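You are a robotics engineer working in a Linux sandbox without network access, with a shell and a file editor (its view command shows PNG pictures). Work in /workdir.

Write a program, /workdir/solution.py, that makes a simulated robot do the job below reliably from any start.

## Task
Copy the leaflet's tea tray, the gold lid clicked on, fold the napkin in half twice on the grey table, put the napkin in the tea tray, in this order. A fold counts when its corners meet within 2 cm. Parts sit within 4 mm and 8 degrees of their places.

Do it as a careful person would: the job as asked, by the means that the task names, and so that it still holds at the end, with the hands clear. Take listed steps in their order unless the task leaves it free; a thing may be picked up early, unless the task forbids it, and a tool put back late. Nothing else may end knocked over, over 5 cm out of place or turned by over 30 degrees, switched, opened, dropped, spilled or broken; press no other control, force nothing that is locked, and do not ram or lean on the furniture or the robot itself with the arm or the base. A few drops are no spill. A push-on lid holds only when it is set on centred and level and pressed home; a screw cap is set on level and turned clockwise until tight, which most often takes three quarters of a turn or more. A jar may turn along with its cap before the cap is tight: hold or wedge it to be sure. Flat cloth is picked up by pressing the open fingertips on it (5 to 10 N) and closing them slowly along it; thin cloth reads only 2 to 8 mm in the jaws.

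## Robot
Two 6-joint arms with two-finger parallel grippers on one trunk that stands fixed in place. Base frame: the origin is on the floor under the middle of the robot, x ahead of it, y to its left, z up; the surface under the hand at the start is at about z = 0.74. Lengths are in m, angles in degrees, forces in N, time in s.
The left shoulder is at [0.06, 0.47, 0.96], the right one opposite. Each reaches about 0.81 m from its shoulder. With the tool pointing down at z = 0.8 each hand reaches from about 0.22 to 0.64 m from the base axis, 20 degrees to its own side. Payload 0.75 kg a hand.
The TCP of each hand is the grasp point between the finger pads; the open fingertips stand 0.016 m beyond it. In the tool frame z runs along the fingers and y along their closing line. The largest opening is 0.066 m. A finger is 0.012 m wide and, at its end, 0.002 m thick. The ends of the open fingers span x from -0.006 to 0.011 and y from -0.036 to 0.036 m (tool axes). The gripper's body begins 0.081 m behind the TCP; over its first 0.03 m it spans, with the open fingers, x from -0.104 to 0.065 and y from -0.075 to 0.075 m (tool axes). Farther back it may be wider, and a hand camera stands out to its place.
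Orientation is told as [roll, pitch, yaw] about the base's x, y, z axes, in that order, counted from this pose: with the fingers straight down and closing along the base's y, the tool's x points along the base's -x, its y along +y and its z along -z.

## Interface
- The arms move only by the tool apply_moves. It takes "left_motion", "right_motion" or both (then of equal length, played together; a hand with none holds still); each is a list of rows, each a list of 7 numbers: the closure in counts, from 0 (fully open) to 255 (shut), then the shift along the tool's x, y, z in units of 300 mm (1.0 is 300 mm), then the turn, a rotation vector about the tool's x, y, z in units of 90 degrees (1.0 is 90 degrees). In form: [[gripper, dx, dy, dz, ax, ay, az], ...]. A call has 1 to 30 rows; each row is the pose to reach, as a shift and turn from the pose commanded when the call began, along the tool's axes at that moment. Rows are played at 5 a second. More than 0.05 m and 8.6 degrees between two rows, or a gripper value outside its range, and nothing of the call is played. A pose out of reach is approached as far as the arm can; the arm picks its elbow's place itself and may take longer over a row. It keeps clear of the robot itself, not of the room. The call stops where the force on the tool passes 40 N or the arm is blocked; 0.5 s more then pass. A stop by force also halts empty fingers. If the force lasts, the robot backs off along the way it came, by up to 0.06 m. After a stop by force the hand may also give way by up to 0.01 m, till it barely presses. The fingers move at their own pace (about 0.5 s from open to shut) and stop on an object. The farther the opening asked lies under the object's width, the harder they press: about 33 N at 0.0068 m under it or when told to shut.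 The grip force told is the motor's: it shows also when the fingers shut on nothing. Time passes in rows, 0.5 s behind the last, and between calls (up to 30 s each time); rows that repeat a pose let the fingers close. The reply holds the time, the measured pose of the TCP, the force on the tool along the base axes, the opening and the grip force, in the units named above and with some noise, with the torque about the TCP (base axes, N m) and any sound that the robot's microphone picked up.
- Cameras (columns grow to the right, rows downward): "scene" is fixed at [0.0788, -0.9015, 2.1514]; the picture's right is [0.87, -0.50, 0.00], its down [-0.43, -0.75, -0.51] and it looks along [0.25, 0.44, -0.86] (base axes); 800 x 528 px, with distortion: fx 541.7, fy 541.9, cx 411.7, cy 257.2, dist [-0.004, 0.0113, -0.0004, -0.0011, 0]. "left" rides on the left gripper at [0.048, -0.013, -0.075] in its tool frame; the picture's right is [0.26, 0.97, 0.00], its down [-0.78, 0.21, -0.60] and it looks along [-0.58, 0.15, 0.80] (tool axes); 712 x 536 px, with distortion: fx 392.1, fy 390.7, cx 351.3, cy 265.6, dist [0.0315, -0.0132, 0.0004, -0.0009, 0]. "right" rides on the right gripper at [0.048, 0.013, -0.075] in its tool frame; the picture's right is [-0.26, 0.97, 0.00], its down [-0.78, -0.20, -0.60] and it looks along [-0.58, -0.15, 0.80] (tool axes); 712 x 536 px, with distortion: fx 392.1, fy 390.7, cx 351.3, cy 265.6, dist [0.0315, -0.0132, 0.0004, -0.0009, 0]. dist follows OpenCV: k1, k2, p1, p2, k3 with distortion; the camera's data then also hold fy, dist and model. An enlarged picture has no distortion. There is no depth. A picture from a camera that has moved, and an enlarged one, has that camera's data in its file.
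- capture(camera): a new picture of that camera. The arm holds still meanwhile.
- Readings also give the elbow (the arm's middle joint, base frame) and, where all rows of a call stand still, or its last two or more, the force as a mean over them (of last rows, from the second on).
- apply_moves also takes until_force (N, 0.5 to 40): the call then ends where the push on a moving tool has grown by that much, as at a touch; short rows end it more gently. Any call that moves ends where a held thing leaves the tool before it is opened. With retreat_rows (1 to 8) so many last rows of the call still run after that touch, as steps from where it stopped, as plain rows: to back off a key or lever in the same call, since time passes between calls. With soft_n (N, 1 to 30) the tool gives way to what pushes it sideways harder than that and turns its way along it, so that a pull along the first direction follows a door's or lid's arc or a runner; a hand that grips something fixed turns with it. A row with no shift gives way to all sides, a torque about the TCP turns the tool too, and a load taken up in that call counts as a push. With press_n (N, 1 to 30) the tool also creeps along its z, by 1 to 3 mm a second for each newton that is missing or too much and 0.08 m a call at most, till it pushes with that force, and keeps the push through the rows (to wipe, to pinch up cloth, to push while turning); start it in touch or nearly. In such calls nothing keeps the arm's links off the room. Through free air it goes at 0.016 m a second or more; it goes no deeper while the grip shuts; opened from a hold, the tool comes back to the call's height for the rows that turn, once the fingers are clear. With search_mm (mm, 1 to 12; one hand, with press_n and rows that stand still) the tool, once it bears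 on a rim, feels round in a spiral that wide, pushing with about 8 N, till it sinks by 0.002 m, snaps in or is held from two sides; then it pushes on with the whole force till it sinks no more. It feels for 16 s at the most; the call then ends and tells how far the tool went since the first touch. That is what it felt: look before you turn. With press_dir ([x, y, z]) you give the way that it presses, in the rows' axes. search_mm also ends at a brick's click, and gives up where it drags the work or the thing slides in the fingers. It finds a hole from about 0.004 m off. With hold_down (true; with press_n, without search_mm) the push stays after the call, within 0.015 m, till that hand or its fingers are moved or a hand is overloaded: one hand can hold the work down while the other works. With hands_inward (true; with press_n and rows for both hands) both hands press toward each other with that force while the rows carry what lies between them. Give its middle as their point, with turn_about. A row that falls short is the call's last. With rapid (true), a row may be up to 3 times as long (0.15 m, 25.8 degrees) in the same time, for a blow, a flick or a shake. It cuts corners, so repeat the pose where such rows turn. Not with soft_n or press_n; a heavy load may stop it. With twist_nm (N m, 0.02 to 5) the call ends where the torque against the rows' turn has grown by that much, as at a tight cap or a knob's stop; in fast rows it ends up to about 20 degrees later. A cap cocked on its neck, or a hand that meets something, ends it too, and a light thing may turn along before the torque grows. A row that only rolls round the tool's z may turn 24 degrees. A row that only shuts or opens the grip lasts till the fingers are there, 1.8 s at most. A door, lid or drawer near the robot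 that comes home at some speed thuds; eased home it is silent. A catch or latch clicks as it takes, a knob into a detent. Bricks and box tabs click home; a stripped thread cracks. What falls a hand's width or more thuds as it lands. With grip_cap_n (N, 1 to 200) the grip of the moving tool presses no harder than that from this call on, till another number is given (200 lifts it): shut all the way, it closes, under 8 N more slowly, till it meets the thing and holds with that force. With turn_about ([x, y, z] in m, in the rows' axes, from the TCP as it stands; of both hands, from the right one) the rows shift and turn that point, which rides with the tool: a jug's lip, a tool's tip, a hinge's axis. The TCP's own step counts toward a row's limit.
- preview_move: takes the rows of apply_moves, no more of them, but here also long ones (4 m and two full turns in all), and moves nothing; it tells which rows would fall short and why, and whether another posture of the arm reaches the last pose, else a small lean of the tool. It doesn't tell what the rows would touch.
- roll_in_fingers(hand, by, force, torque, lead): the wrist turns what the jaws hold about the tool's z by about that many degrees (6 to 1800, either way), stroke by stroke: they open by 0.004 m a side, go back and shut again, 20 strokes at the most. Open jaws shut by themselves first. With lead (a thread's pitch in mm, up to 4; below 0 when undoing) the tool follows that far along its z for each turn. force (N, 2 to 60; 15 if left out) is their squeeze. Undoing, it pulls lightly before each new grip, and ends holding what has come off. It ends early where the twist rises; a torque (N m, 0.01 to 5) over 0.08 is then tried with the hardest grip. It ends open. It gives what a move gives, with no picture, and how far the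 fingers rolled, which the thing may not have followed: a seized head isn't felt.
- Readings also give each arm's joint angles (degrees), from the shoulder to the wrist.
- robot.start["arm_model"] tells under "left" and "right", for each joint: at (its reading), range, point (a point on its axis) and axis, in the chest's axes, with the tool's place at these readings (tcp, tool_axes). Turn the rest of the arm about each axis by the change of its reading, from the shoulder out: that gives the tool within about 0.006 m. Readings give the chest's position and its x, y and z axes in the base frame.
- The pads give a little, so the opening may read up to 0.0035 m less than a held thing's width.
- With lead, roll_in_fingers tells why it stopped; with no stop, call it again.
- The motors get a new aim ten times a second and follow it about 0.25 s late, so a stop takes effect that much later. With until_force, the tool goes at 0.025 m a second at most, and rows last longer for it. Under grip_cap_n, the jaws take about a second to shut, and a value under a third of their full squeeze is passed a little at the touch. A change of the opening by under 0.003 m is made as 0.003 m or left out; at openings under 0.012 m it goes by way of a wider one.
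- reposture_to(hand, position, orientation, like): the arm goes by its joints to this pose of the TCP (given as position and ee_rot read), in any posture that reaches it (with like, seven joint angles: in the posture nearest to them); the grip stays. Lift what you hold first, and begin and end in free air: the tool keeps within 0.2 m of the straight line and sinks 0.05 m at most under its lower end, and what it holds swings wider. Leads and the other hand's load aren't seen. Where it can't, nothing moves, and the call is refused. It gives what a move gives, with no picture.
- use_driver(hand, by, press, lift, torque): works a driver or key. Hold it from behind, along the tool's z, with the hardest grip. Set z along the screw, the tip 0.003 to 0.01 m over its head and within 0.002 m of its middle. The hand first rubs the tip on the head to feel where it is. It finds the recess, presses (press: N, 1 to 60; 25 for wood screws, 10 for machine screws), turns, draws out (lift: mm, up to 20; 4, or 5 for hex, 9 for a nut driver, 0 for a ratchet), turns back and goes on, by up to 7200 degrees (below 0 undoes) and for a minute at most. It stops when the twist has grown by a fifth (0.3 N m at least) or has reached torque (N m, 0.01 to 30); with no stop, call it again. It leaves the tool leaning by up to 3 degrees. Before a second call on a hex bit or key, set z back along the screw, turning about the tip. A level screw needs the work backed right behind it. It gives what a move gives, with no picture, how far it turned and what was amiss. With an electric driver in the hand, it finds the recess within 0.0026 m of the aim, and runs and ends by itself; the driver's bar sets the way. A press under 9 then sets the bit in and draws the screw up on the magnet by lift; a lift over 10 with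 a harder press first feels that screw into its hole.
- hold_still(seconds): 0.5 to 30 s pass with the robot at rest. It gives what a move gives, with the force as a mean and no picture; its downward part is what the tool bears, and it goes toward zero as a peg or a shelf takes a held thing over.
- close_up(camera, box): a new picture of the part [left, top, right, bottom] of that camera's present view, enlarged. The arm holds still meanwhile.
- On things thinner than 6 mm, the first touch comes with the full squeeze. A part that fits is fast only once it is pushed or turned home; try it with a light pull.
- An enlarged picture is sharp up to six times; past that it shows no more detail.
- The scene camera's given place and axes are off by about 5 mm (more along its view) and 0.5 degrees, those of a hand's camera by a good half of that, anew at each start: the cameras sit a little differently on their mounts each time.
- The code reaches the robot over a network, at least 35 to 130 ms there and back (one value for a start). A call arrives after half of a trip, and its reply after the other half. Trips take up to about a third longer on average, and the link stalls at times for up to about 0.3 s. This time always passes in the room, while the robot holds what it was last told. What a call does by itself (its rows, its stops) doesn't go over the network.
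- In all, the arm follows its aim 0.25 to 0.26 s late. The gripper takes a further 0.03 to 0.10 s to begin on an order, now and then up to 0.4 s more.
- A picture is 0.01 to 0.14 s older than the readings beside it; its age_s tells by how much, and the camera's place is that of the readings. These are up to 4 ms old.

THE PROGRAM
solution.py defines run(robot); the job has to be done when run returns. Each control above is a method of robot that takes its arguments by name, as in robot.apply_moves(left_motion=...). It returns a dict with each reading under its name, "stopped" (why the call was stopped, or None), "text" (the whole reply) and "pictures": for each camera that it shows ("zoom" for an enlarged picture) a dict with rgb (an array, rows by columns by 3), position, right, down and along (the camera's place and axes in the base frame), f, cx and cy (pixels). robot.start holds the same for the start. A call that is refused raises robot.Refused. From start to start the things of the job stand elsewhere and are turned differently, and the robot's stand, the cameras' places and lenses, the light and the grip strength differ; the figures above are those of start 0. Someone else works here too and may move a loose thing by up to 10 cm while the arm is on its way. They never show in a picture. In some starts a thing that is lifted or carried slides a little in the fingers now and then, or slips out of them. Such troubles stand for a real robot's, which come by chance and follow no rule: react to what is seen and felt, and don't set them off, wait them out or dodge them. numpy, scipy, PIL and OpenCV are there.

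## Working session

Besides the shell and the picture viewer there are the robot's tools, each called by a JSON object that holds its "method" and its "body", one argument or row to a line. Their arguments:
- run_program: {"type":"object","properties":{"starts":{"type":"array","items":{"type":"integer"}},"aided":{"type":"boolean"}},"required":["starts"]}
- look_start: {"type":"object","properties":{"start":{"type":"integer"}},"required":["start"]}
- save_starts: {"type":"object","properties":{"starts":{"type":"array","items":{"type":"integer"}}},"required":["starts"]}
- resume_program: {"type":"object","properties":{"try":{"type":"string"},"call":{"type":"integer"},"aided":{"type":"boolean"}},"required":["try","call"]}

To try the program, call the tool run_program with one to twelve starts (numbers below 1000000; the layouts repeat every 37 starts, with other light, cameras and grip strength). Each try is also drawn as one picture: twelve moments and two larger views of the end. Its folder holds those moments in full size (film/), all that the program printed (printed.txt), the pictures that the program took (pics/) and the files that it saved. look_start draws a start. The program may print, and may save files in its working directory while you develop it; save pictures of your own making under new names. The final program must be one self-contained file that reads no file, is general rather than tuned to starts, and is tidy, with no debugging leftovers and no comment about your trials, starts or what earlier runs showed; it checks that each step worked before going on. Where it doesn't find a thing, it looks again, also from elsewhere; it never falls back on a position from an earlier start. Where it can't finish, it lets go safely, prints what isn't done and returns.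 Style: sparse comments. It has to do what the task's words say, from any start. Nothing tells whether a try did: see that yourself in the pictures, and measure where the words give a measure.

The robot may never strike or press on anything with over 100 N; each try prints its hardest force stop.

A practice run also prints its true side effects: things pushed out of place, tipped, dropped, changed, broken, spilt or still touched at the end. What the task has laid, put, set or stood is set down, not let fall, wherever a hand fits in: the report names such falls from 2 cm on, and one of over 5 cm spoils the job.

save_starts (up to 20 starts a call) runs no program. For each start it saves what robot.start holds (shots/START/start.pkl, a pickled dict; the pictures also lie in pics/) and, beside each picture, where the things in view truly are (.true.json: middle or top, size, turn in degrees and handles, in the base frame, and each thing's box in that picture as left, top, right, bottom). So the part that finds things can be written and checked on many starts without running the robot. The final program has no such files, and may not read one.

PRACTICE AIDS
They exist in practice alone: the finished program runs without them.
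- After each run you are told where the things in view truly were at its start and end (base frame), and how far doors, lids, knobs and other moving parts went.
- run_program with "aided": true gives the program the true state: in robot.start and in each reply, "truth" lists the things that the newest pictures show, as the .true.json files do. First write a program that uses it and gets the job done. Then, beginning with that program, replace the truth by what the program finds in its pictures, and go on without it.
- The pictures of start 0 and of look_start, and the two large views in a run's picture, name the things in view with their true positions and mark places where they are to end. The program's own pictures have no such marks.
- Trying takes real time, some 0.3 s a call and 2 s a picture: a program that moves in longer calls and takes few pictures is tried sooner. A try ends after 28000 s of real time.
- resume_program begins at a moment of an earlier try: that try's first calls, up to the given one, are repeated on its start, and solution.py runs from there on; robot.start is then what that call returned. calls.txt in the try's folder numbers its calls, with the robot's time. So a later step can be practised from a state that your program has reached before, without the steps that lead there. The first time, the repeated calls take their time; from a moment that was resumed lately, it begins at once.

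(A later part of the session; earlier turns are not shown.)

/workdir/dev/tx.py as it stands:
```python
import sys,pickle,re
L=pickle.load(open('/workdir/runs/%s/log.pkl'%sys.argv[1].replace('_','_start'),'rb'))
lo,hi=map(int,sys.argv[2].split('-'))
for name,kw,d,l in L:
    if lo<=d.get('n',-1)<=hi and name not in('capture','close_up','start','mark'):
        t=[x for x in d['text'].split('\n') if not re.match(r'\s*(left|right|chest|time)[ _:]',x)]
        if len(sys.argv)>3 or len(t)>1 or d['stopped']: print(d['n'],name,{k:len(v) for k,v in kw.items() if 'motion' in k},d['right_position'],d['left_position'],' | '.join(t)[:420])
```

{"method": "run_program", "body": {
  "starts": [12,49,86,123,160,197,234,271,308,345],
  "aided": true
}}

```text
start 12: the program ran to its end; ended at 267 s after 151 calls; force stops 0; side effects: none; picture: runs/022_start12/film.png
truly, at the start (base frame, m): small tea cup middle [0.302, 0.528, 0.767], turned -171.0 degrees; small tea cup middle [0.642, 0.343, 0.767], turned 64.0 degrees; honey pot middle [0.728, 0.306, 0.777], turned -121.0 degrees; honey pot lid middle [0.284, 0.393, 0.754], turned 155.0 degrees; tea caddy middle [0.428, 0.483, 0.773], turned 168.0 degrees; tea strainer middle [0.464, 0.576, 0.754], turned -94.0 degrees; caddy lid middle [0.5, 0.399, 0.748], turned -68.0 degrees; napkin middle [0.458, 0.088, 0.74], its own corners [[0.283, 0.267, 0.741], [0.283, -0.077, 0.741], [0.624, -0.084, 0.741], [0.625, 0.26, 0.741]], 100% lying open; grey table top [0.585, 0.06, 0.74], turned -90.0 degrees; tea tray top [0.396, -0.285, 0.746], turned -90.0 degrees; tea tray middle [0.44, -0.285, 0.749], turned -90.0 degrees
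truly, at the end (base frame, m): small tea cup middle [0.302, 0.528, 0.767], turned -171.0 degrees; small tea cup middle [0.642, 0.343, 0.767], turned 64.0 degrees; honey pot middle [0.728, 0.306, 0.777], turned -121.0 degrees; honey pot lid middle [0.284, 0.393, 0.754], turned 155.0 degrees; tea caddy middle [0.428, 0.483, 0.773], turned 168.0 degrees; tea strainer middle [0.464, 0.576, 0.754], turned -94.0 degrees; caddy lid middle [0.5, 0.399, 0.748], turned -68.0 degrees; napkin middle [0.399, 0.069, 0.742], its own corners [[0.471, 0.248, 0.741], [0.477, -0.092, 0.741], [0.483, -0.097, 0.742], [0.485, 0.232, 0.741]], 52% lying open; grey table top [0.585, 0.06, 0.74], turned -90.0 degrees; tea tray top [0.396, -0.285, 0.746], turned -90.0 degrees; tea tray middle [0.44, -0.285, 0.749], turned -90.0 degrees; tea tray leaflet middle [0.783, -0.22, 0.873], turned -79.0 degrees

start 49: the program ran to its end; ended at 250 s after 145 calls; force stops 0; side effects: none; picture: runs/022_start49/film.png
truly, at the start (base frame, m): small tea cup middle [0.302, 0.528, 0.767], turned -171.0 degrees; small tea cup middle [0.642, 0.343, 0.767], turned 64.0 degrees; honey pot middle [0.728, 0.306, 0.777], turned -121.0 degrees; honey pot lid middle [0.284, 0.393, 0.754], turned 155.0 degrees; tea caddy middle [0.428, 0.483, 0.773], turned 168.0 degrees; tea strainer middle [0.464, 0.576, 0.754], turned -94.0 degrees; caddy lid middle [0.5, 0.399, 0.748], turned -68.0 degrees; napkin middle [0.458, 0.088, 0.74], its own corners [[0.283, 0.267, 0.741], [0.283, -0.077, 0.741], [0.624, -0.084, 0.741], [0.625, 0.26, 0.741]], 100% lying open; grey table top [0.585, 0.06, 0.74], turned -90.0 degrees; tea tray top [0.396, -0.285, 0.746], turned -90.0 degrees;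 tea tray middle [0.44, -0.285, 0.749], turned -90.0 degrees
truly, at the end (base frame, m): small tea cup middle [0.302, 0.528, 0.767], turned -171.0 degrees; small tea cup middle [0.642, 0.343, 0.767], turned 64.0 degrees; honey pot middle [0.728, 0.306, 0.777], turned -121.0 degrees; tea caddy middle [0.428, 0.483, 0.773], turned 168.0 degrees; tea strainer middle [0.464, 0.576, 0.754], turned -94.0 degrees; caddy lid middle [0.5, 0.399, 0.748], turned -68.0 degrees; napkin middle [0.404, 0.075, 0.742], its own corners [[0.489, 0.247, 0.741], [0.472, -0.09, 0.741], [0.477, -0.097, 0.742], [0.503, 0.228, 0.741]], 53% lying open; grey table top [0.585, 0.06, 0.74], turned -90.0 degrees; tea tray top [0.396, -0.285, 0.746], turned -90.0 degrees; tea tray middle [0.44, -0.285, 0.749], turned -90.0 degrees; tea tray leaflet middle [0.783, -0.22, 0.873], turned -79.0 degrees

start 86: the program ran to its end; ended at 260 s after 158 calls; force stops 0; side effects: none; picture: runs/022_start86/film.png
truly, at the start (base frame, m): small tea cup middle [0.302, 0.528, 0.767], turned -171.0 degrees; small tea cup middle [0.642, 0.343, 0.767], turned 64.0 degrees; honey pot middle [0.728, 0.306, 0.777], turned -121.0 degrees; honey pot lid middle [0.284, 0.393, 0.754], turned 155.0 degrees; tea caddy middle [0.428, 0.484, 0.773], turned 168.0 degrees; tea strainer middle [0.464, 0.576, 0.754], turned -94.0 degrees; caddy lid middle [0.5, 0.4, 0.748], turned -68.0 degrees; napkin middle [0.458, 0.088, 0.74], its own corners [[0.283, 0.267, 0.741], [0.283, -0.076, 0.741], [0.624, -0.083, 0.741], [0.624, 0.26, 0.741]], 100% lying open; grey table top [0.585, 0.06, 0.74], turned -90.0 degrees; tea tray top [0.397, -0.285, 0.746], turned -90.0 degrees; tea tray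 middle [0.44, -0.285, 0.749], turned -90.0 degrees
truly, at the end (base frame, m): small tea cup middle [0.302, 0.528, 0.767], turned -171.0 degrees; small tea cup middle [0.642, 0.343, 0.767], turned 64.0 degrees; honey pot middle [0.728, 0.306, 0.777], turned -121.0 degrees; honey pot lid middle [0.284, 0.393, 0.754], turned 155.0 degrees; tea caddy middle [0.428, 0.484, 0.773], turned 168.0 degrees; tea strainer middle [0.464, 0.576, 0.754], turned -94.0 degrees; caddy lid middle [0.5, 0.4, 0.748], turned -68.0 degrees; napkin middle [0.401, 0.065, 0.742], its own corners [[0.486, 0.237, 0.741], [0.464, -0.103, 0.741], [0.47, -0.107, 0.742], [0.505, 0.217, 0.741]], 53% lying open; grey table top [0.585, 0.06, 0.74], turned -90.0 degrees; tea tray top [0.397, -0.285, 0.746], turned -90.0 degrees; tea tray middle [0.44, -0.285, 0.749], turned -90.0 degrees; tea tray leaflet middle [0.783, -0.22, 0.873], turned -79.0 degrees

start 123: the program ran to its end; ended at 244 s after 151 calls; force stops 0; side effects: none; picture: runs/022_start123/film.png
truly, at the start (base frame, m): small tea cup middle [0.302, 0.528, 0.767], turned -171.0 degrees; small tea cup middle [0.642, 0.343, 0.767], turned 64.0 degrees; honey pot middle [0.728, 0.306, 0.777], turned -121.0 degrees; honey pot lid middle [0.284, 0.393, 0.754], turned 155.0 degrees; tea caddy middle [0.428, 0.483, 0.773], turned 168.0 degrees; tea strainer middle [0.464, 0.576, 0.754], turned -94.0 degrees; caddy lid middle [0.5, 0.399, 0.748], turned -68.0 degrees; napkin middle [0.458, 0.088, 0.74], its own corners [[0.283, 0.267, 0.741], [0.283, -0.077, 0.741], [0.624, -0.084, 0.741], [0.625, 0.26, 0.741]], 100% lying open; grey table top [0.585, 0.06, 0.74], turned -90.0 degrees; tea tray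 top [0.396, -0.285, 0.746], turned -90.0 degrees; tea tray middle [0.44, -0.285, 0.749], turned -90.0 degrees
truly, at the end (base frame, m): small tea cup middle [0.302, 0.528, 0.767], turned -171.0 degrees; small tea cup middle [0.642, 0.343, 0.767], turned 64.0 degrees; honey pot middle [0.728, 0.306, 0.777], turned -121.0 degrees; honey pot lid middle [0.284, 0.393, 0.754], turned 155.0 degrees; tea caddy middle [0.428, 0.483, 0.773], turned 168.0 degrees; tea strainer middle [0.464, 0.576, 0.754], turned -94.0 degrees; caddy lid middle [0.5, 0.399, 0.748], turned -68.0 degrees; napkin middle [0.396, 0.081, 0.743], its own corners [[0.453, 0.256, 0.741], [0.473, -0.07, 0.741], [0.492, -0.07, 0.741], [0.484, 0.233, 0.741]], 52% lying open; grey table top [0.585, 0.06, 0.74], turned -90.0 degrees; tea tray top [0.396, -0.285, 0.746], turned -90.0 degrees; tea tray middle [0.44, -0.285, 0.749], turned -90.0 degrees; tea tray leaflet middle [0.783, -0.22, 0.873], turned -79.0 degrees

start 160: the program ran to its end; ended at 259 s after 153 calls; force stops 0; side effects: none; picture: runs/022_start160/film.png
truly, at the start (base frame, m): small tea cup middle [0.302, 0.528, 0.767], turned -171.0 degrees; small tea cup middle [0.642, 0.343, 0.767], turned 64.0 degrees; honey pot middle [0.728, 0.306, 0.777], turned -121.0 degrees; honey pot lid middle [0.284, 0.393, 0.754], turned 155.0 degrees; tea caddy middle [0.428, 0.484, 0.773], turned 168.0 degrees; tea strainer middle [0.464, 0.576, 0.754], turned -94.0 degrees; caddy lid middle [0.5, 0.4, 0.748], turned -68.0 degrees; napkin middle [0.458, 0.088, 0.74], its own corners [[0.283, 0.267, 0.741], [0.283, -0.076, 0.741], [0.624, -0.083, 0.741], [0.624, 0.26, 0.741]], 100% lying open; grey table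 top [0.585, 0.06, 0.74], turned -90.0 degrees; tea tray top [0.397, -0.285, 0.746], turned -90.0 degrees; tea tray middle [0.44, -0.285, 0.749], turned -90.0 degrees
truly, at the end (base frame, m): small tea cup middle [0.302, 0.528, 0.767], turned -171.0 degrees; small tea cup middle [0.642, 0.343, 0.767], turned 64.0 degrees; honey pot middle [0.728, 0.306, 0.777], turned -121.0 degrees; honey pot lid middle [0.284, 0.393, 0.754], turned 155.0 degrees; tea caddy middle [0.428, 0.484, 0.773], turned 168.0 degrees; tea strainer middle [0.464, 0.576, 0.754], turned -94.0 degrees; caddy lid middle [0.5, 0.4, 0.748], turned -68.0 degrees; napkin middle [0.398, 0.068, 0.742], its own corners [[0.468, 0.248, 0.741], [0.474, -0.093, 0.741], [0.483, -0.094, 0.741], [0.485, 0.228, 0.741]], 51% lying open; grey table top [0.585, 0.06, 0.74], turned -90.0 degrees; tea tray top [0.397, -0.285, 0.746], turned -90.0 degrees; tea tray middle [0.44, -0.285, 0.749], turned -90.0 degrees; tea tray leaflet middle [0.783, -0.22, 0.873], turned -79.0 degrees

start 197: the program ran to its end; ended at 243 s after 151 calls; force stops 0; side effects: none; picture: runs/022_start197/film.png
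truly, at the start (base frame, m): small tea cup middle [0.302, 0.528, 0.767], turned -171.0 degrees; small tea cup middle [0.642, 0.343, 0.767], turned 64.0 degrees; honey pot middle [0.728, 0.306, 0.777], turned -121.0 degrees; honey pot lid middle [0.284, 0.393, 0.754], turned 155.0 degrees; tea caddy middle [0.428, 0.484, 0.773], turned 168.0 degrees; tea strainer middle [0.464, 0.576, 0.754], turned -94.0 degrees; caddy lid middle [0.5, 0.4, 0.748], turned -68.0 degrees; napkin middle [0.458, 0.088, 0.74], its own corners [[0.283, 0.267, 0.741], [0.283, -0.076, 0.741], [0.624, -0.083, 0.741], [0.624, 0.26, 0.741]], 100% lying open; grey table top [0.585, 0.06, 0.74], turned -90.0 degrees; tea tray top [0.397, -0.285, 0.746], turned -90.0 degrees; tea tray middle [0.44, -0.285, 0.749], turned -90.0 degrees
truly, at the end (base frame, m): small tea cup middle [0.302, 0.528, 0.767], turned -171.0 degrees; small tea cup middle [0.642, 0.343, 0.767], turned 64.0 degrees; honey pot middle [0.728, 0.306, 0.777], turned -121.0 degrees; honey pot lid middle [0.284, 0.393, 0.754], turned 155.0 degrees; tea caddy middle [0.428, 0.484, 0.773], turned 168.0 degrees; tea strainer middle [0.464, 0.576, 0.754], turned -94.0 degrees; caddy lid middle [0.5, 0.4, 0.748], turned -68.0 degrees; napkin middle [0.4, 0.076, 0.742], its own corners [[0.478, 0.249, 0.741], [0.46, -0.092, 0.741], [0.483, -0.083, 0.741], [0.498, 0.227, 0.741]], 53% lying open; grey table top [0.585, 0.06, 0.74], turned -90.0 degrees; tea tray top [0.397, -0.285, 0.746], turned -90.0 degrees; tea tray middle [0.44, -0.285, 0.749], turned -90.0 degrees; tea tray leaflet middle [0.783, -0.22, 0.873], turned -79.0 degrees

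start 234: the program ran to its end; ended at 259 s after 148 calls; force stops 0; side effects: none; picture: runs/022_start234/film.png
truly, at the start (base frame, m): small tea cup middle [0.302, 0.528, 0.767], turned -171.0 degrees; small tea cup middle [0.642, 0.343, 0.767], turned 64.0 degrees; honey pot middle [0.728, 0.306, 0.777], turned -121.0 degrees; honey pot lid middle [0.284, 0.393, 0.754], turned 155.0 degrees; tea caddy middle [0.428, 0.483, 0.773], turned 168.0 degrees; tea strainer middle [0.464, 0.576, 0.754], turned -94.0 degrees; caddy lid middle [0.5, 0.399, 0.748], turned -68.0 degrees; napkin middle [0.458, 0.088, 0.74], its own corners [[0.283, 0.267, 0.741], [0.283, -0.077, 0.741], [0.624, -0.084, 0.741], [0.625, 0.26, 0.741]], 100% lying open; grey table top [0.585, 0.06, 0.74], turned -90.0 degrees; tea tray top [0.396, -0.285, 0.746], turned -90.0 degrees; tea tray middle [0.44, -0.285, 0.749], turned -90.0 degrees
truly, at the end (base frame, m): small tea cup middle [0.302, 0.528, 0.767], turned -171.0 degrees; small tea cup middle [0.642, 0.343, 0.767], turned 64.0 degrees; honey pot middle [0.728, 0.306, 0.777], turned -121.0 degrees; honey pot lid middle [0.284, 0.393, 0.754], turned 155.0 degrees; tea caddy middle [0.428, 0.483, 0.773], turned 168.0 degrees; napkin middle [0.401, 0.072, 0.742], its own corners [[0.467, 0.249, 0.741], [0.472, -0.095, 0.741], [0.494, -0.083, 0.741], [0.482, 0.237, 0.741]], 53% lying open; grey table top [0.585, 0.06, 0.74], turned -90.0 degrees; tea tray top [0.396, -0.285, 0.746], turned -90.0 degrees; tea tray middle [0.44, -0.285, 0.749], turned -90.0 degrees; tea tray leaflet middle [0.783, -0.22, 0.873], turned -79.0 degrees

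start 271: the program ran to its end; ended at 242 s after 149 calls; force stops 0; side effects: none; picture: runs/022_start271/film.png
truly, at the start (base frame, m): small tea cup middle [0.302, 0.528, 0.767], turned -171.0 degrees; small tea cup middle [0.642, 0.343, 0.767], turned 64.0 degrees; honey pot middle [0.728, 0.306, 0.777], turned -121.0 degrees; honey pot lid middle [0.284, 0.393, 0.754], turned 155.0 degrees; tea caddy middle [0.428, 0.483, 0.773], turned 168.0 degrees; tea strainer middle [0.464, 0.576, 0.754], turned -94.0 degrees; caddy lid middle [0.5, 0.399, 0.748], turned -68.0 degrees; napkin middle [0.458, 0.088, 0.74], its own corners [[0.283, 0.267, 0.741], [0.283, -0.077, 0.741], [0.624, -0.084, 0.741], [0.625, 0.26, 0.741]], 100% lying open; grey table top [0.585, 0.06, 0.74], turned -90.0 degrees; tea tray top [0.396, -0.285, 0.746], turned -90.0 degrees; tea tray middle [0.44, -0.285, 0.749], turned -90.0 degrees
truly, at the end (base frame, m): small tea cup middle [0.302, 0.528, 0.767], turned -171.0 degrees; small tea cup middle [0.642, 0.343, 0.767], turned 64.0 degrees; honey pot middle [0.728, 0.306, 0.777], turned -121.0 degrees; honey pot lid middle [0.284, 0.393, 0.754], turned 155.0 degrees; tea caddy middle [0.428, 0.483, 0.773], turned 168.0 degrees; caddy lid middle [0.5, 0.399, 0.748], turned -68.0 degrees; napkin middle [0.399, 0.069, 0.742], its own corners [[0.474, 0.244, 0.741], [0.465, -0.094, 0.741], [0.478, -0.095, 0.741], [0.495, 0.222, 0.741]], 53% lying open; grey table top [0.585, 0.06, 0.74], turned -90.0 degrees; tea tray top [0.396, -0.285, 0.746], turned -90.0 degrees; tea tray middle [0.44, -0.285, 0.749], turned -90.0 degrees; tea tray leaflet middle [0.783, -0.22, 0.873], turned -79.0 degrees

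start 308: the program ran to its end; ended at 250 s after 150 calls; force stops 0; side effects: none; picture: runs/022_start308/film.png
truly, at the start (base frame, m): small tea cup middle [0.302, 0.528, 0.767], turned -171.0 degrees; small tea cup middle [0.642, 0.343, 0.767], turned 64.0 degrees; honey pot middle [0.728, 0.306, 0.777], turned -121.0 degrees; tea caddy middle [0.428, 0.483, 0.773], turned 168.0 degrees; tea strainer middle [0.464, 0.576, 0.754], turned -94.0 degrees; caddy lid middle [0.5, 0.399, 0.748], turned -68.0 degrees; napkin middle [0.458, 0.088, 0.74], its own corners [[0.283, 0.267, 0.741], [0.283, -0.077, 0.741], [0.624, -0.084, 0.741], [0.625, 0.26, 0.741]], 100% lying open; grey table top [0.585, 0.06, 0.74], turned -90.0 degrees; tea tray top [0.396, -0.285, 0.746], turned -90.0 degrees
truly, at the end (base frame, m): small tea cup middle [0.302, 0.528, 0.767], turned -171.0 degrees; small tea cup middle [0.642, 0.343, 0.767], turned 64.0 degrees; honey pot middle [0.728, 0.306, 0.777], turned -121.0 degrees; honey pot lid middle [0.284, 0.393, 0.754], turned 155.0 degrees; tea caddy middle [0.428, 0.483, 0.773], turned 168.0 degrees; tea strainer middle [0.464, 0.576, 0.754], turned -94.0 degrees; caddy lid middle [0.5, 0.399, 0.748], turned -68.0 degrees; napkin middle [0.402, 0.075, 0.742], its own corners [[0.456, 0.258, 0.741], [0.48, -0.084, 0.741], [0.502, -0.068, 0.741], [0.489, 0.226, 0.741]], 52% lying open; grey table top [0.585, 0.06, 0.74], turned -90.0 degrees; tea tray top [0.396, -0.285, 0.746], turned -90.0 degrees; tea tray middle [0.44, -0.285, 0.749], turned -90.0 degrees; tea tray leaflet middle [0.783, -0.22, 0.873], turned -79.0 degrees

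start 345: the program ran to its end; ended at 252 s after 153 calls; force stops 0; side effects: none; picture: runs/022_start345/film.png
truly, at the start (base frame, m): small tea cup middle [0.302, 0.528, 0.767], turned -171.0 degrees; small tea cup middle [0.642, 0.343, 0.767], turned 64.0 degrees; honey pot middle [0.728, 0.306, 0.777], turned -121.0 degrees; honey pot lid middle [0.284, 0.393, 0.754], turned 155.0 degrees; tea caddy middle [0.428, 0.483, 0.773], turned 168.0 degrees; tea strainer middle [0.464, 0.576, 0.754], turned -94.0 degrees; caddy lid middle [0.5, 0.399, 0.748], turned -68.0 degrees; napkin middle [0.458, 0.088, 0.74], its own corners [[0.283, 0.267, 0.741], [0.283, -0.077, 0.741], [0.624, -0.084, 0.741], [0.625, 0.26, 0.741]], 100% lying open; grey table top [0.585, 0.06, 0.74], turned -90.0 degrees; tea tray top [0.396, -0.285, 0.746], turned -90.0 degrees
truly, at the end (base frame, m): small tea cup middle [0.302, 0.528, 0.767], turned -171.0 degrees; small tea cup middle [0.642, 0.343, 0.767], turned 64.0 degrees; honey pot middle [0.728, 0.306, 0.777], turned -121.0 degrees; honey pot lid middle [0.284, 0.393, 0.754], turned 155.0 degrees; tea caddy middle [0.428, 0.483, 0.773], turned 168.0 degrees; tea strainer middle [0.464, 0.576, 0.754], turned -94.0 degrees; caddy lid middle [0.5, 0.399, 0.748], turned -68.0 degrees; napkin middle [0.399, 0.067, 0.742], its own corners [[0.48, 0.244, 0.741], [0.473, -0.097, 0.741], [0.477, -0.101, 0.742], [0.489, 0.225, 0.741]], 53% lying open; grey table top [0.585, 0.06, 0.74], turned -90.0 degrees; tea tray top [0.396, -0.285, 0.746], turned -90.0 degrees; tea tray middle [0.44, -0.285, 0.749], turned -90.0 degrees; tea tray leaflet middle [0.783, -0.22, 0.873], turned -79.0 degrees
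Traceback (most recent call last):
  File "solution.py", line 1209, in run
    try: main(rec)
         ~~~~^^^^^
  File "solution.py", line 1471, in main
    b.park(R); b.park(L); zoom_at(robot,at((near+far)/2,.75),.16); gaps(robot,'END')
    ~~~~~~^^^
  File "solution.py", line 773, in park
    self.travel(arm, self.rest_pose(arm))
    ~~~~~~~~~~~^^^^^^^^^^^^^^^^^^^^^^^^^^
  File "solution.py", line 760, in travel
    raise Trouble(f"the {arm.side} arm was stopped on its way: {reply['stopped']}")
<run_path>.Trouble: the right arm was stopped on its way: a pose was out of reach
```

```bash
cd /workdir && for r in runs/022*; do echo == $r; grep -E "PROBE|FOLD 1" $r/log.txt | cut -d' ' -f3- | sed 's/, /,/g; s/PROBE //; s/| after.*\] \[/[/' | cut -c1-170; done
```

```text
== runs/022_start12
FOLD 1 GAPS [[8,-10,1],[2,-10,0],[-1,-344,0],[-7,-344,-1]] open 0.54 top 0.756
0 F 27/33.8 lean  0 roll -0.0 in  8 nin 12 op 54 st 3 | hand -0.5 z 742.2 | left bot [-7,-2] top [0,-9] | right bot [-3,4] top [0,8] [0.0328,0.0331] stopped in row 2 (rig
1 F 11/-1.8 lean  0 roll -5.3 in 34 nin 23 op 46 st 3 | hand -2.5 z 808.7 | left bot [0,0] top [0,0] | right bot [0,0] top [0,0] [0.0157,0.0162] 
2 F  5/-2.7 lean  8 roll -6.0 in  8 nin 23 op 64 st 9 | hand -1.1 z 819.0 | left bot [0,0] top [0,0] | right bot [0,0] top [0,0] [0.0339,0.0342] 
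3 F 18/-1.3 lean  0 roll -5.3 in 16 nin 23 op 54 st 9 | hand  0.2 z 809.0 | left bot [0,0] top [0,0] | right bot [0,0] top [0,0] [0.0244,0.0241] 
4 F 11/-1.7 lean  8 roll -5.5 in  8 nin 12 op 54 st 9 | hand -0.7 z 810.1 | left bot [0,0] top [0,0] | right bot [0,0] top [0,0] [0.0244,0.0241] 
5 F 11/-1.1 lean  8 roll -6.6 in 25 nin 23 op 64 st 3 | hand -0.3 z 822.7 | left bot [0,0] top [0,0] | right bot [0,0] top [0,0] [0.0342,0.0342] 
6 F  5/-3.1 lean  0 roll -7.4 in  8 nin 12 op 64 st 3 | hand -0.1 z 836.4 | left bot [0,0] top [0,0] | right bot [0,0] top [0,0] [0.0342,0.0342] 
== runs/022_start123
FOLD 1 GAPS [[10,-11,1],[0,-11,0],[3,-343,0],[-7,-343,-1]] open 0.55 top 0.757
0 F 18/22.9 lean  8 roll -0.2 in 25 nin 12 op 64 st 3 | hand -0.8 z 742.4 | left bot [1,-17] top [1,-17] | right bot [2,14] top [3,15] [0.0328,0.0337] 
1 F  5/11.2 lean  0 roll  0.0 in 16 nin 12 op 46 st 9 | hand -2.1 z 741.5 | left bot [-5,-2] top [5,-19] | right bot [-2,13] top [-2,13] [0.0146,0.0141] 
2 F  5/ 6.8 lean -4 roll -0.2 in  8 nin 23 op 64 st 9 | hand  0.1 z 741.6 | left bot [-6,-5] top [0,-11] | right bot [-4,10] top [3,17] [0.0344,0.0349] 
3 F 27/30.3 lean  0 roll -0.1 in  8 nin 23 op 64 st 3 | hand -0.2 z 740.8 | left bot [-9,-4] top [1,-13] | right bot [-5,7] top [-1,12] [0.0335,0.0351] 
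4 F 11/12.0 lean -4 roll -0.3 in 16 nin 23 op 54 st 3 | hand  0.4 z 741.6 | left bot [-11,-9] top [-4,-13] | right bot [-5,13] top [-1,14] [0.0232,0.0232] 
5 F 18/25.2 lean  0 roll -0.1 in 25 nin 23 op 54 st 3 | hand -4.0 z 741.2 | left bot [1,-13] top [3,-19] | right bot [-1,11] top [-3,8] [0.0244,0.0232] 
6 F 18/20.0 lean  0 roll -0.2 in 16 nin 12 op 54 st 9 | hand  0.1 z 741.8 | left bot [-5,-8] top [0,-14] | right bot [-3,11] top [0,15] [0.0249,0.0245] stopped in row 10 
== runs/022_start160
FOLD 1 GAPS [[6,-9,1],[2,-9,1],[-2,-344,0],[-6,-344,0]] open 0.54 top 0.757
0 F  5/ 8.3 lean  0 roll  0.0 in 25 nin 12 op 46 st 9 | hand -0.2 z 741.6 | left bot [-6,-2] top [1,-15] | right bot [-4,8] top [3,16] [0.0148,0.014] 
1 F 18/23.8 lean -4 roll -0.0 in 25 nin 23 op 46 st 9 | hand  0.3 z 742.4 | left bot [5,-7] top [4,-5] | right bot [1,6] top [1,3] [0.0338,0.0364] stopped in row 3 (left 
2 F 11/-2.8 lean  0 roll -3.8 in 34 nin 23 op 64 st 9 | hand  0.8 z 786.6 | left bot [0,0] top [0,0] | right bot [0,0] top [0,0] [0.0338,0.0338] 
3 F 11/-1.5 lean -4 roll -3.4 in 25 nin 12 op 64 st 9 | hand -0.6 z 778.5 | left bot [0,0] top [0,0] | right bot [0,0] top [0,0] [0.0338,0.0346] 
4 F  5/-1.9 lean  0 roll -4.6 in  8 nin 12 op 54 st 9 | hand -1.2 z 803.0 | left bot [0,0] top [0,0] | right bot [0,0] top [0,0] [0.0241,0.0241] 
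5 F 27/ 1.7 lean  0 roll -1.9 in 34 nin 12 op 64 st 3 | hand  3.1 z 761.8 | left bot [0,0] top [0,0] | right bot [0,0] top [0,0] [0.0342,0.0342] 
6 F 27/ 0.4 lean -4 roll -2.4 in  8 nin 23 op 64 st 9 | hand  1.0 z 768.0 | left bot [0,0] top [0,0] | right bot [0,0] top [0,0] [0.0342,0.0342] 
== runs/022_start197
FOLD 1 GAPS [[7,-6,1],[12,-6,0],[-16,-344,0],[-11,-344,-1]] open 0.54 top 0.758
0 F  5/ 7.8 lean -4 roll  0.1 in  8 nin 23 op 46 st 9 | hand -0.0 z 741.5 | left bot [-1,0] top [9,-15] | right bot [-5,8] top [0,16] [0.0155,0.0149] 
1 F  5/ 6.7 lean  0 roll -0.0 in 25 nin 12 op 46 st 3 | hand  0.2 z 741.3 | left bot [0,-4] top [3,-13] | right bot [-4,9] top [-2,14] [0.0152,0.0149] 
2 F 18/22.6 lean -4 roll -0.0 in 25 nin 23 op 54 st 9 | hand  0.9 z 741.7 | left bot [-4,-2] top [-4,-2] | right bot [0,3] top [1,4] [0.0391,0.0391] stopped in row 4 (lef
3 F 27/ 1.0 lean  0 roll -1.5 in 16 nin 12 op 46 st 9 | hand  1.9 z 755.9 | left bot [0,0] top [0,0] | right bot [0,0] top [0,0] [0.0161,0.0155] 
4 F 27/ 2.7 lean  8 roll -0.7 in 16 nin 12 op 64 st 9 | hand  3.0 z 750.4 | left bot [0,0] top [0,0] | right bot [0,0] top [0,0] [0.0338,0.0338] 
5 F  5/-2.2 lean  8 roll -2.6 in 16 nin 23 op 46 st 3 | hand -2.2 z 780.8 | left bot [0,0] top [0,0] | right bot [0,0] top [0,0] [0.0158,0.0158] 
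6 F 27/ 0.9 lean  0 roll -0.8 in 16 nin 23 op 46 st 3 | hand  2.7 z 748.4 | left bot [0,0] top [0,0] | right bot [0,0] top [0,0] [0.0158,0.0158] 
== runs/022_start234
FOLD 1 GAPS [[8,-10,1],[0,-11,0],[-1,-343,0],[-9,-344,-1]] open 0.55 top 0.756
0 F 11/15.3 lean  8 roll -0.1 in  8 nin 12 op 46 st 9 | hand -1.0 z 741.8 | left bot [-7,-3] top [0,-16] | right bot [-5,3] top [3,14] [0.0156,0.0149] 
1 F 11/16.6 lean  0 roll -0.0 in 34 nin 12 op 54 st 9 | hand -1.1 z 742.1 | left bot [-1,-11] top [2,-14] | right bot [-6,6] top [-1,12] [0.0226,0.023] stopped in row 10 
2 F 11/ 0.4 lean  8 roll -1.9 in  8 nin 23 op 64 st 9 | hand  0.4 z 763.5 | left bot [0,0] top [0,0] | right bot [0,0] top [0,0] [0.0343,0.0336] 
3 F 18/ 1.2 lean -4 roll -0.5 in  8 nin 12 op 64 st 9 | hand -0.0 z 744.2 | left bot [0,0] top [0,0] | right bot [0,0] top [0,0] [0.0336,0.0343] 
4 F 11/ 1.6 lean  0 roll -1.5 in 34 nin 23 op 64 st 3 | hand -0.5 z 756.7 | left bot [0,0] top [0,0] | right bot [0,0] top [0,0] [0.0338,0.0343] 
5 F 27/ 7.9 lean  0 roll  0.0 in  8 nin 23 op 64 st 9 | hand -1.6 z 741.5 | left bot [0,0] top [12,-15] | right bot [1,0] top [12,14] [0.0338,0.0326] 
6 F 27/ 1.1 lean -4 roll -0.7 in  8 nin 23 op 46 st 3 | hand  1.2 z 742.0 | left bot [0,0] top [0,0] | right bot [0,0] top [0,0] [0.0158,0.0163] 
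== runs/022_start271
FOLD 1 GAPS [[5,-8,1],[2,-8,1],[-5,-343,0],[-8,-343,0]] open 0.54 top 0.756
0 F 18/20.0 lean  0 roll -0.2 in 34 nin 12 op 54 st 3 | hand  0.0 z 740.7 | left bot [0,-10] top [2,-14] | right bot [0,13] top [0,15] [0.0244,0.0246] 
1 F  5/ 9.1 lean -4 roll  0.0 in 16 nin 12 op 54 st 9 | hand -1.5 z 741.0 | left bot [-5,-2] top [6,-16] | right bot [-8,7] top [-1,14] [0.0224,0.0227] 
2 F 18/25.8 lean -4 roll  0.1 in  8 nin 23 op 64 st 3 | hand -0.6 z 740.5 | left bot [-4,-2] top [5,-12] | right bot [-6,5] top [0,10] [0.0322,0.0339] 
3 F 18/23.6 lean  0 roll  0.1 in 34 nin 12 op 46 st 9 | hand -2.6 z 741.5 | left bot [5,-13] top [3,-11] | right bot [1,6] top [0,4] [0.0277,0.0274] stopped in row 5 (lef
4 F 18/ 0.4 lean -4 roll -2.5 in 34 nin 23 op 64 st 3 | hand -0.4 z 765.5 | left bot [0,0] top [0,0] | right bot [0,0] top [0,0] [0.0339,0.0344] 
5 F 11/-0.4 lean  0 roll -3.8 in  8 nin 12 op 54 st 3 | hand -1.1 z 784.3 | left bot [0,0] top [0,0] | right bot [0,0] top [0,0] [0.0241,0.0244] 
6 F 27/ 1.2 lean  0 roll -1.7 in  8 nin 12 op 46 st 9 | hand  0.0 z 759.3 | left bot [0,0] top [0,0] | right bot [0,0] top [0,0] [0.0157,0.016] 
== runs/022_start308
FOLD 1 GAPS [[4,-8,1],[2,-9,1],[-6,-343,0],[-8,-344,0]] open 0.55 top 0.756
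0 F 11/13.7 lean -4 roll -0.0 in 16 nin 12 op 54 st 3 | hand  0.7 z 742.6 | left bot [-7,-2] top [3,-14] | right bot [-6,4] top [4,15] [0.0227,0.0234] stopped in row 4 (r
1 F 27/10.9 lean  0 roll  0.9 in 34 nin 12 op 54 st 9 | hand -2.0 z 742.2 | left bot [2,0] top [13,-17] | right bot [11,16] top [11,16] [0.0238,0.0227] 
2 F 27/ 6.6 lean  8 roll  0.6 in 25 nin 12 op 54 st 3 | hand -0.5 z 742.7 | left bot [-1,2] top [-2,4] | right bot [10,15] top [10,17] [0.0234,0.023] 
3 F 18/18.7 lean  8 roll  0.0 in 34 nin 12 op 46 st 9 | hand -1.3 z 743.5 | left bot [-6,-6] top [2,-17] | right bot [-4,3] top [2,13] [0.0148,0.0144] stopped in row 10 (
4 F 11/16.1 lean  8 roll -0.1 in 34 nin 23 op 64 st 3 | hand -1.6 z 743.0 | left bot [4,-17] top [3,-18] | right bot [-1,13] top [-1,11] [0.0335,0.0346] 
5 F 27/31.1 lean  0 roll -0.2 in 34 nin 12 op 54 st 3 | hand -0.2 z 742.6 | left bot [-7,-6] top [-2,-13] | right bot [-4,8] top [1,15] [0.023,0.0212] stopped in row 4 (l
6 F  5/-1.7 lean  0 roll -6.8 in 25 nin 23 op 46 st 3 | hand -0.1 z 824.6 | left bot [0,0] top [0,0] | right bot [0,0] top [0,0] [0.0162,0.0158] 
== runs/022_start345
FOLD 1 GAPS [[2,-8,1],[1,-10,0],[-4,-342,0],[-5,-344,-1]] open 0.54 top 0.757
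0 F 11/16.2 lean  8 roll  0.1 in 34 nin 23 op 46 st 3 | hand -1.5 z 743.5 | left bot [1,-8] top [8,-20] | right bot [-4,5] top [-1,13] [0.0158,0.015] stopped in row 4 (le
1 F  5/-1.2 lean  0 roll -1.6 in 34 nin 12 op 64 st 9 | hand -0.3 z 759.2 | left bot [0,0] top [0,0] | right bot [0,0] top [0,0] [0.0339,0.0339] 
2 F  5/-1.2 lean  0 roll -1.8 in 25 nin 12 op 46 st 3 | hand  0.0 z 761.3 | left bot [0,0] top [0,0] | right bot [0,0] top [0,0] [0.0156,0.0159] 
3 F  5/-0.6 lean  0 roll -2.5 in 16 nin 12 op 54 st 3 | hand -0.2 z 770.1 | left bot [0,0] top [0,0] | right bot [0,0] top [0,0] [0.0236,0.0239] 
4 F 18/ 1.3 lean -4 roll -1.4 in  8 nin 12 op 54 st 9 | hand -0.4 z 755.1 | left bot [0,0] top [0,0] | right bot [0,0] top [0,0] [0.0236,0.0239] 
5 F 18/ 1.3 lean  0 roll -0.4 in 25 nin 12 op 54 st 3 | hand  0.0 z 746.2 | left bot [0,0] top [0,0] | right bot [0,0] top [0,0] [0.0236,0.0236] 
6 F 11/ 0.9 lean  0 roll -1.8 in 34 nin 23 op 64 st 3 | hand -0.2 z 766.5 | left bot [0,0] top [0,0] | right bot [0,0] top [0,0] [0.0337,0.0337] 
== runs/022_start49
FOLD 1 GAPS [[5,-10,1],[1,-10,0],[-2,-344,0],[-6,-344,-1]] open 0.54 top 0.757
0 F 11/16.8 lean  0 roll  0.1 in  8 nin 23 op 54 st 9 | hand -1.0 z 743.2 | left bot [-7,-7] top [1,-16] | right bot [-6,7] top [-1,14] [0.0231,0.0235] 
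1 F 11/14.8 lean -4 roll  0.0 in  8 nin 23 op 64 st 9 | hand -0.6 z 743.6 | left bot [-5,-8] top [1,-15] | right bot [-5,10] top [-3,12] [0.0337,0.0341] 
2 F 11/16.4 lean  0 roll -0.0 in 16 nin 12 op 64 st 9 | hand -0.2 z 743.2 | left bot [3,-16] top [3,-16] | right bot [1,15] top [1,13] [0.0341,0.0339] 
3 F 27/35.3 lean  0 roll -0.1 in 34 nin 23 op 54 st 3 | hand  1.3 z 743.9 | left bot [5,-10] top [4,-9] | right bot [3,12] top [4,11] [0.0323,0.0334] stopped in row 2 (ri
4 F 11/-3.1 lean -4 roll -5.6 in 34 nin 12 op 64 st 3 | hand -1.4 z 816.5 | left bot [0,0] top [0,0] | right bot [0,0] top [0,0] [0.0343,0.0341] 
5 F 27/-0.2 lean  0 roll -2.8 in 34 nin 12 op 46 st 9 | hand -0.7 z 785.3 | left bot [0,0] top [0,0] | right bot [0,0] top [0,0] [0.0163,0.0163] 
6 F 11/-2.8 lean  0 roll -6.0 in 16 nin 23 op 64 st 9 | hand -1.5 z 820.0 | left bot [0,0] top [0,0] | right bot [0,0] top [0,0] [0.0337,0.0341] 
== runs/022_start86
FOLD 1 GAPS [[6,-10,1],[-1,-9,0],[0,-344,0],[-7,-343,-1]] open 0.53 top 0.757
0 F 27/33.8 lean  0 roll -0.7 in 25 nin 12 op 64 st 3 | hand -0.9 z 746.3 | left bot [20,-21] top [18,-22] | right bot [3,16] top [5,14] [0.0337,0.0326] stopped in row 4 
1 F 18/-1.1 lean -4 roll -5.6 in 34 nin 23 op 46 st 3 | hand -0.9 z 805.4 | left bot [0,0] top [0,0] | right bot [0,0] top [0,0] [0.0163,0.0156] 
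2 F 18/-2.2 lean  0 roll -5.4 in 34 nin 23 op 46 st 9 | hand -1.0 z 802.9 | left bot [0,0] top [0,0] | right bot [0,0] top [0,0] [0.0163,0.0156] 
3 F 27/ 0.7 lean  8 roll -0.1 in 16 nin 23 op 46 st 3 | hand  0.3 z 754.5 | left bot [0,0] top [0,0] | right bot [0,0] top [0,0] [0.016,0.0163] a pose was out of reach
4 F 18/24.8 lean  8 roll -0.6 in  8 nin 12 op 46 st 9 | hand -1.0 z 746.5 | left bot [0,0] top [8,-10] | right bot [0,3] top [3,6] [0.0316,0.0309] stopped in row 4 (left 
5 F 11/-2.1 lean -4 roll -4.2 in 25 nin 23 op 46 st 3 | hand  0.5 z 788.1 | left bot [0,0] top [0,0] | right bot [0,0] top [0,0] [0.0163,0.0163] 
6 F 11/-0.1 lean  8 roll  0.1 in 34 nin 23 op 64 st 3 | hand  2.0 z 747.9 | left bot [0,0] top [0,0] | right bot [0,0] top [0,-1] [0.0343,0.034] 
```

```bash
cd /workdir && grep -h STOPPED runs/022*/log.txt | cut -c1-220 | head -30; python dev/tx.py 022_12 60-70 a | cut -c1-400 | head -60
```

```text
[68 125]    call 68 STOPPED stopped in row 2 (right hand): the held thing left the tool; the commanded pose is now the measured one
[144 218]    call 144 STOPPED stopped in row 10 (left hand): the held thing left the tool; the commanded pose is now the measured one
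[83 143]    call 83 STOPPED stopped in row 3 (left hand): the held thing left the tool; the commanded pose is now the measured one
[93 154]    call 93 STOPPED stopped in row 4 (left hand): the held thing left the tool; the commanded pose is now the measured one
[77 135]    call 77 STOPPED stopped in row 10 (right hand): the held thing left the tool; the commanded pose is now the measured one
[104 172]    call 104 STOPPED stopped in row 5 (left hand): the held thing left the tool; the commanded pose is now the measured one
[65 122]    call 65 STOPPED stopped in row 4 (right hand): the held thing left the tool; the commanded pose is now the measured one
[103 176]    call 103 STOPPED stopped in row 10 (left hand): the held thing left the tool; the commanded pose is now the measured one
[130 217]    call 130 STOPPED stopped in row 4 (left hand): the held thing left the tool; the commanded pose is now the measured one
[73 141]    call 73 STOPPED stopped in row 4 (left hand): the held thing left the tool; the commanded pose is now the measured one
[100 173]    call 100 STOPPED stopped in row 2 (right hand): the held thing left the tool; the commanded pose is now the measured one
[69 125]    call 69 STOPPED stopped in row 4 (left hand): the held thing left the tool; the commanded pose is now the measured one
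[123 206]    call 123 STOPPED stopped in row 4 (left hand): the held thing left the tool; the commanded pose is now the measured one
[146 243]    call 146 STOPPED stopped in row 1 (left hand): the arm was blocked (arm near the other arm); the commanded pose is now the measured one
60 apply_moves {'right_motion': 6, 'left_motion': 6} [0.3284, 0.0688, 0.7724] [0.4881, 0.0667, 0.7684] 
61 apply_moves {'right_motion': 1} [0.329, 0.0675, 0.7699] [0.488, 0.0667, 0.7682] 
62 apply_moves {'right_motion': 1} [0.3284, 0.0683, 0.7711] [0.4879, 0.0667, 0.768] 
63 apply_moves {'left_motion': 1} [0.3282, 0.0684, 0.7713] [0.4881, 0.0671, 0.7662] 
64 apply_moves {'left_motion': 1} [0.3282, 0.0686, 0.7715] [0.4898, 0.0649, 0.7709] 
65 apply_moves {'right_motion': 6, 'left_motion': 6} [0.3288, 0.0692, 0.7636] [0.4885, 0.0665, 0.7582] 
66 apply_moves {'right_motion': 4, 'left_motion': 4} [0.3289, 0.0692, 0.7631] [0.4888, 0.0663, 0.7571] 
68 apply_moves {'right_motion': 4, 'left_motion': 4} [0.3293, 0.0683, 0.7633] [0.4884, 0.0658, 0.7588] stopped in row 2 (right hand): the held thing left the tool; the commanded pose is now the measured one
70 apply_moves {'right_motion': 4, 'left_motion': 4} [0.3294, 0.0691, 0.7633] [0.4895, 0.0649, 0.7588] 
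```

```bash
cd /workdir && for r in runs/022_start{12,49,197,234,308}; do echo == $r; grep -E "1 hang|1 laying|1 laid|FOLD 1|pinched" $r/log.txt | cut -d' ' -f3- | sed 's/, /,/g' | cut -c1-150; done; python dev/pk.py dev/n024.jpg 4 480 - 022_49:36-44 022_234:36-44
```

```text
== runs/022_start12
  pinched [[305,267,741],[304,-77,741],[604,-83,741],[605,261,741]] 0.91 0.757 {}
1 hang GAPS [[19,-10,-1],[4,-10,3],[-6,-343,-1],[-21,-343,3]] open 0.09 top 0.925
1 laying GAPS [[20,-6,0],[20,-8,0],[-2,-342,0],[-2,-344,0]] open 0.43 top 0.825
1 laid GAPS [[8,-9,1],[2,-10,0],[-1,-343,0],[-7,-344,-1]] open 0.51 top 0.767
FOLD 1 GAPS [[8,-10,1],[2,-10,0],[-1,-344,0],[-7,-344,-1]] open 0.54 top 0.756
== runs/022_start49
  pinched [[305,269,741],[303,-76,741],[603,-83,741],[605,261,741]] 0.92 0.759 {}
1 hang GAPS [[13,-11,1],[5,-10,1],[-24,-342,-5],[-32,-341,-5]] open 0.12 top 0.921
1 laying GAPS [[12,-9,0],[4,-10,0],[8,-342,0],[0,-343,0]] open 0.44 top 0.823
1 laid GAPS [[4,-10,1],[0,-10,0],[-2,-344,0],[-6,-344,-1]] open 0.53 top 0.764
FOLD 1 GAPS [[5,-10,1],[1,-10,0],[-2,-344,0],[-6,-344,-1]] open 0.54 top 0.757
== runs/022_start197
  pinched [[307,268,741],[305,-76,741],[602,-83,741],[603,261,741]] 0.91 0.758 {}
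1 hang GAPS [[7,-11,-1],[5,-10,0],[-28,-342,1],[-30,-341,2]] open 0.11 top 0.925
1 laying GAPS [[9,-7,1],[19,-8,0],[-13,-342,0],[-3,-343,-1]] open 0.41 top 0.825
1 laid GAPS [[7,-6,1],[12,-6,0],[-15,-344,0],[-10,-344,-1]] open 0.54 top 0.769
FOLD 1 GAPS [[7,-6,1],[12,-6,0],[-16,-344,0],[-11,-344,-1]] open 0.54 top 0.758
== runs/022_start234
  pinched [[305,266,741],[303,-78,741],[602,-84,741],[604,259,741]] 0.91 0.757 {}
1 hang GAPS [[5,-11,-1],[5,-10,3],[-20,-343,-1],[-20,-342,3]] open 0.11 top 0.925
1 laying GAPS [[21,-10,0],[7,-12,0],[-1,-341,0],[-15,-343,0]] open 0.42 top 0.825
1 laid GAPS [[7,-11,1],[0,-11,0],[-1,-344,0],[-8,-344,-1]] open 0.52 top 0.766
FOLD 1 GAPS [[8,-10,1],[0,-11,0],[-1,-343,0],[-9,-344,-1]] open 0.55 top 0.756
== runs/022_start308
  pinched [[305,267,741],[303,-77,741],[603,-83,741],[604,261,741]] 0.91 0.757 {}
1 hang GAPS [[1,-9,0],[6,-9,1],[-17,-343,-2],[-12,-343,-1]] open 0.1 top 0.924
1 laying GAPS [[10,-8,0],[9,-9,1],[-5,-342,0],[-6,-343,1]] open 0.42 top 0.825
1 laid GAPS [[4,-8,1],[2,-9,1],[-5,-343,0],[-7,-344,0]] open 0.52 top 0.767
FOLD 1 GAPS [[4,-8,1],[2,-9,1],[-6,-343,0],[-8,-344,0]] open 0.55 top 0.756
8
```

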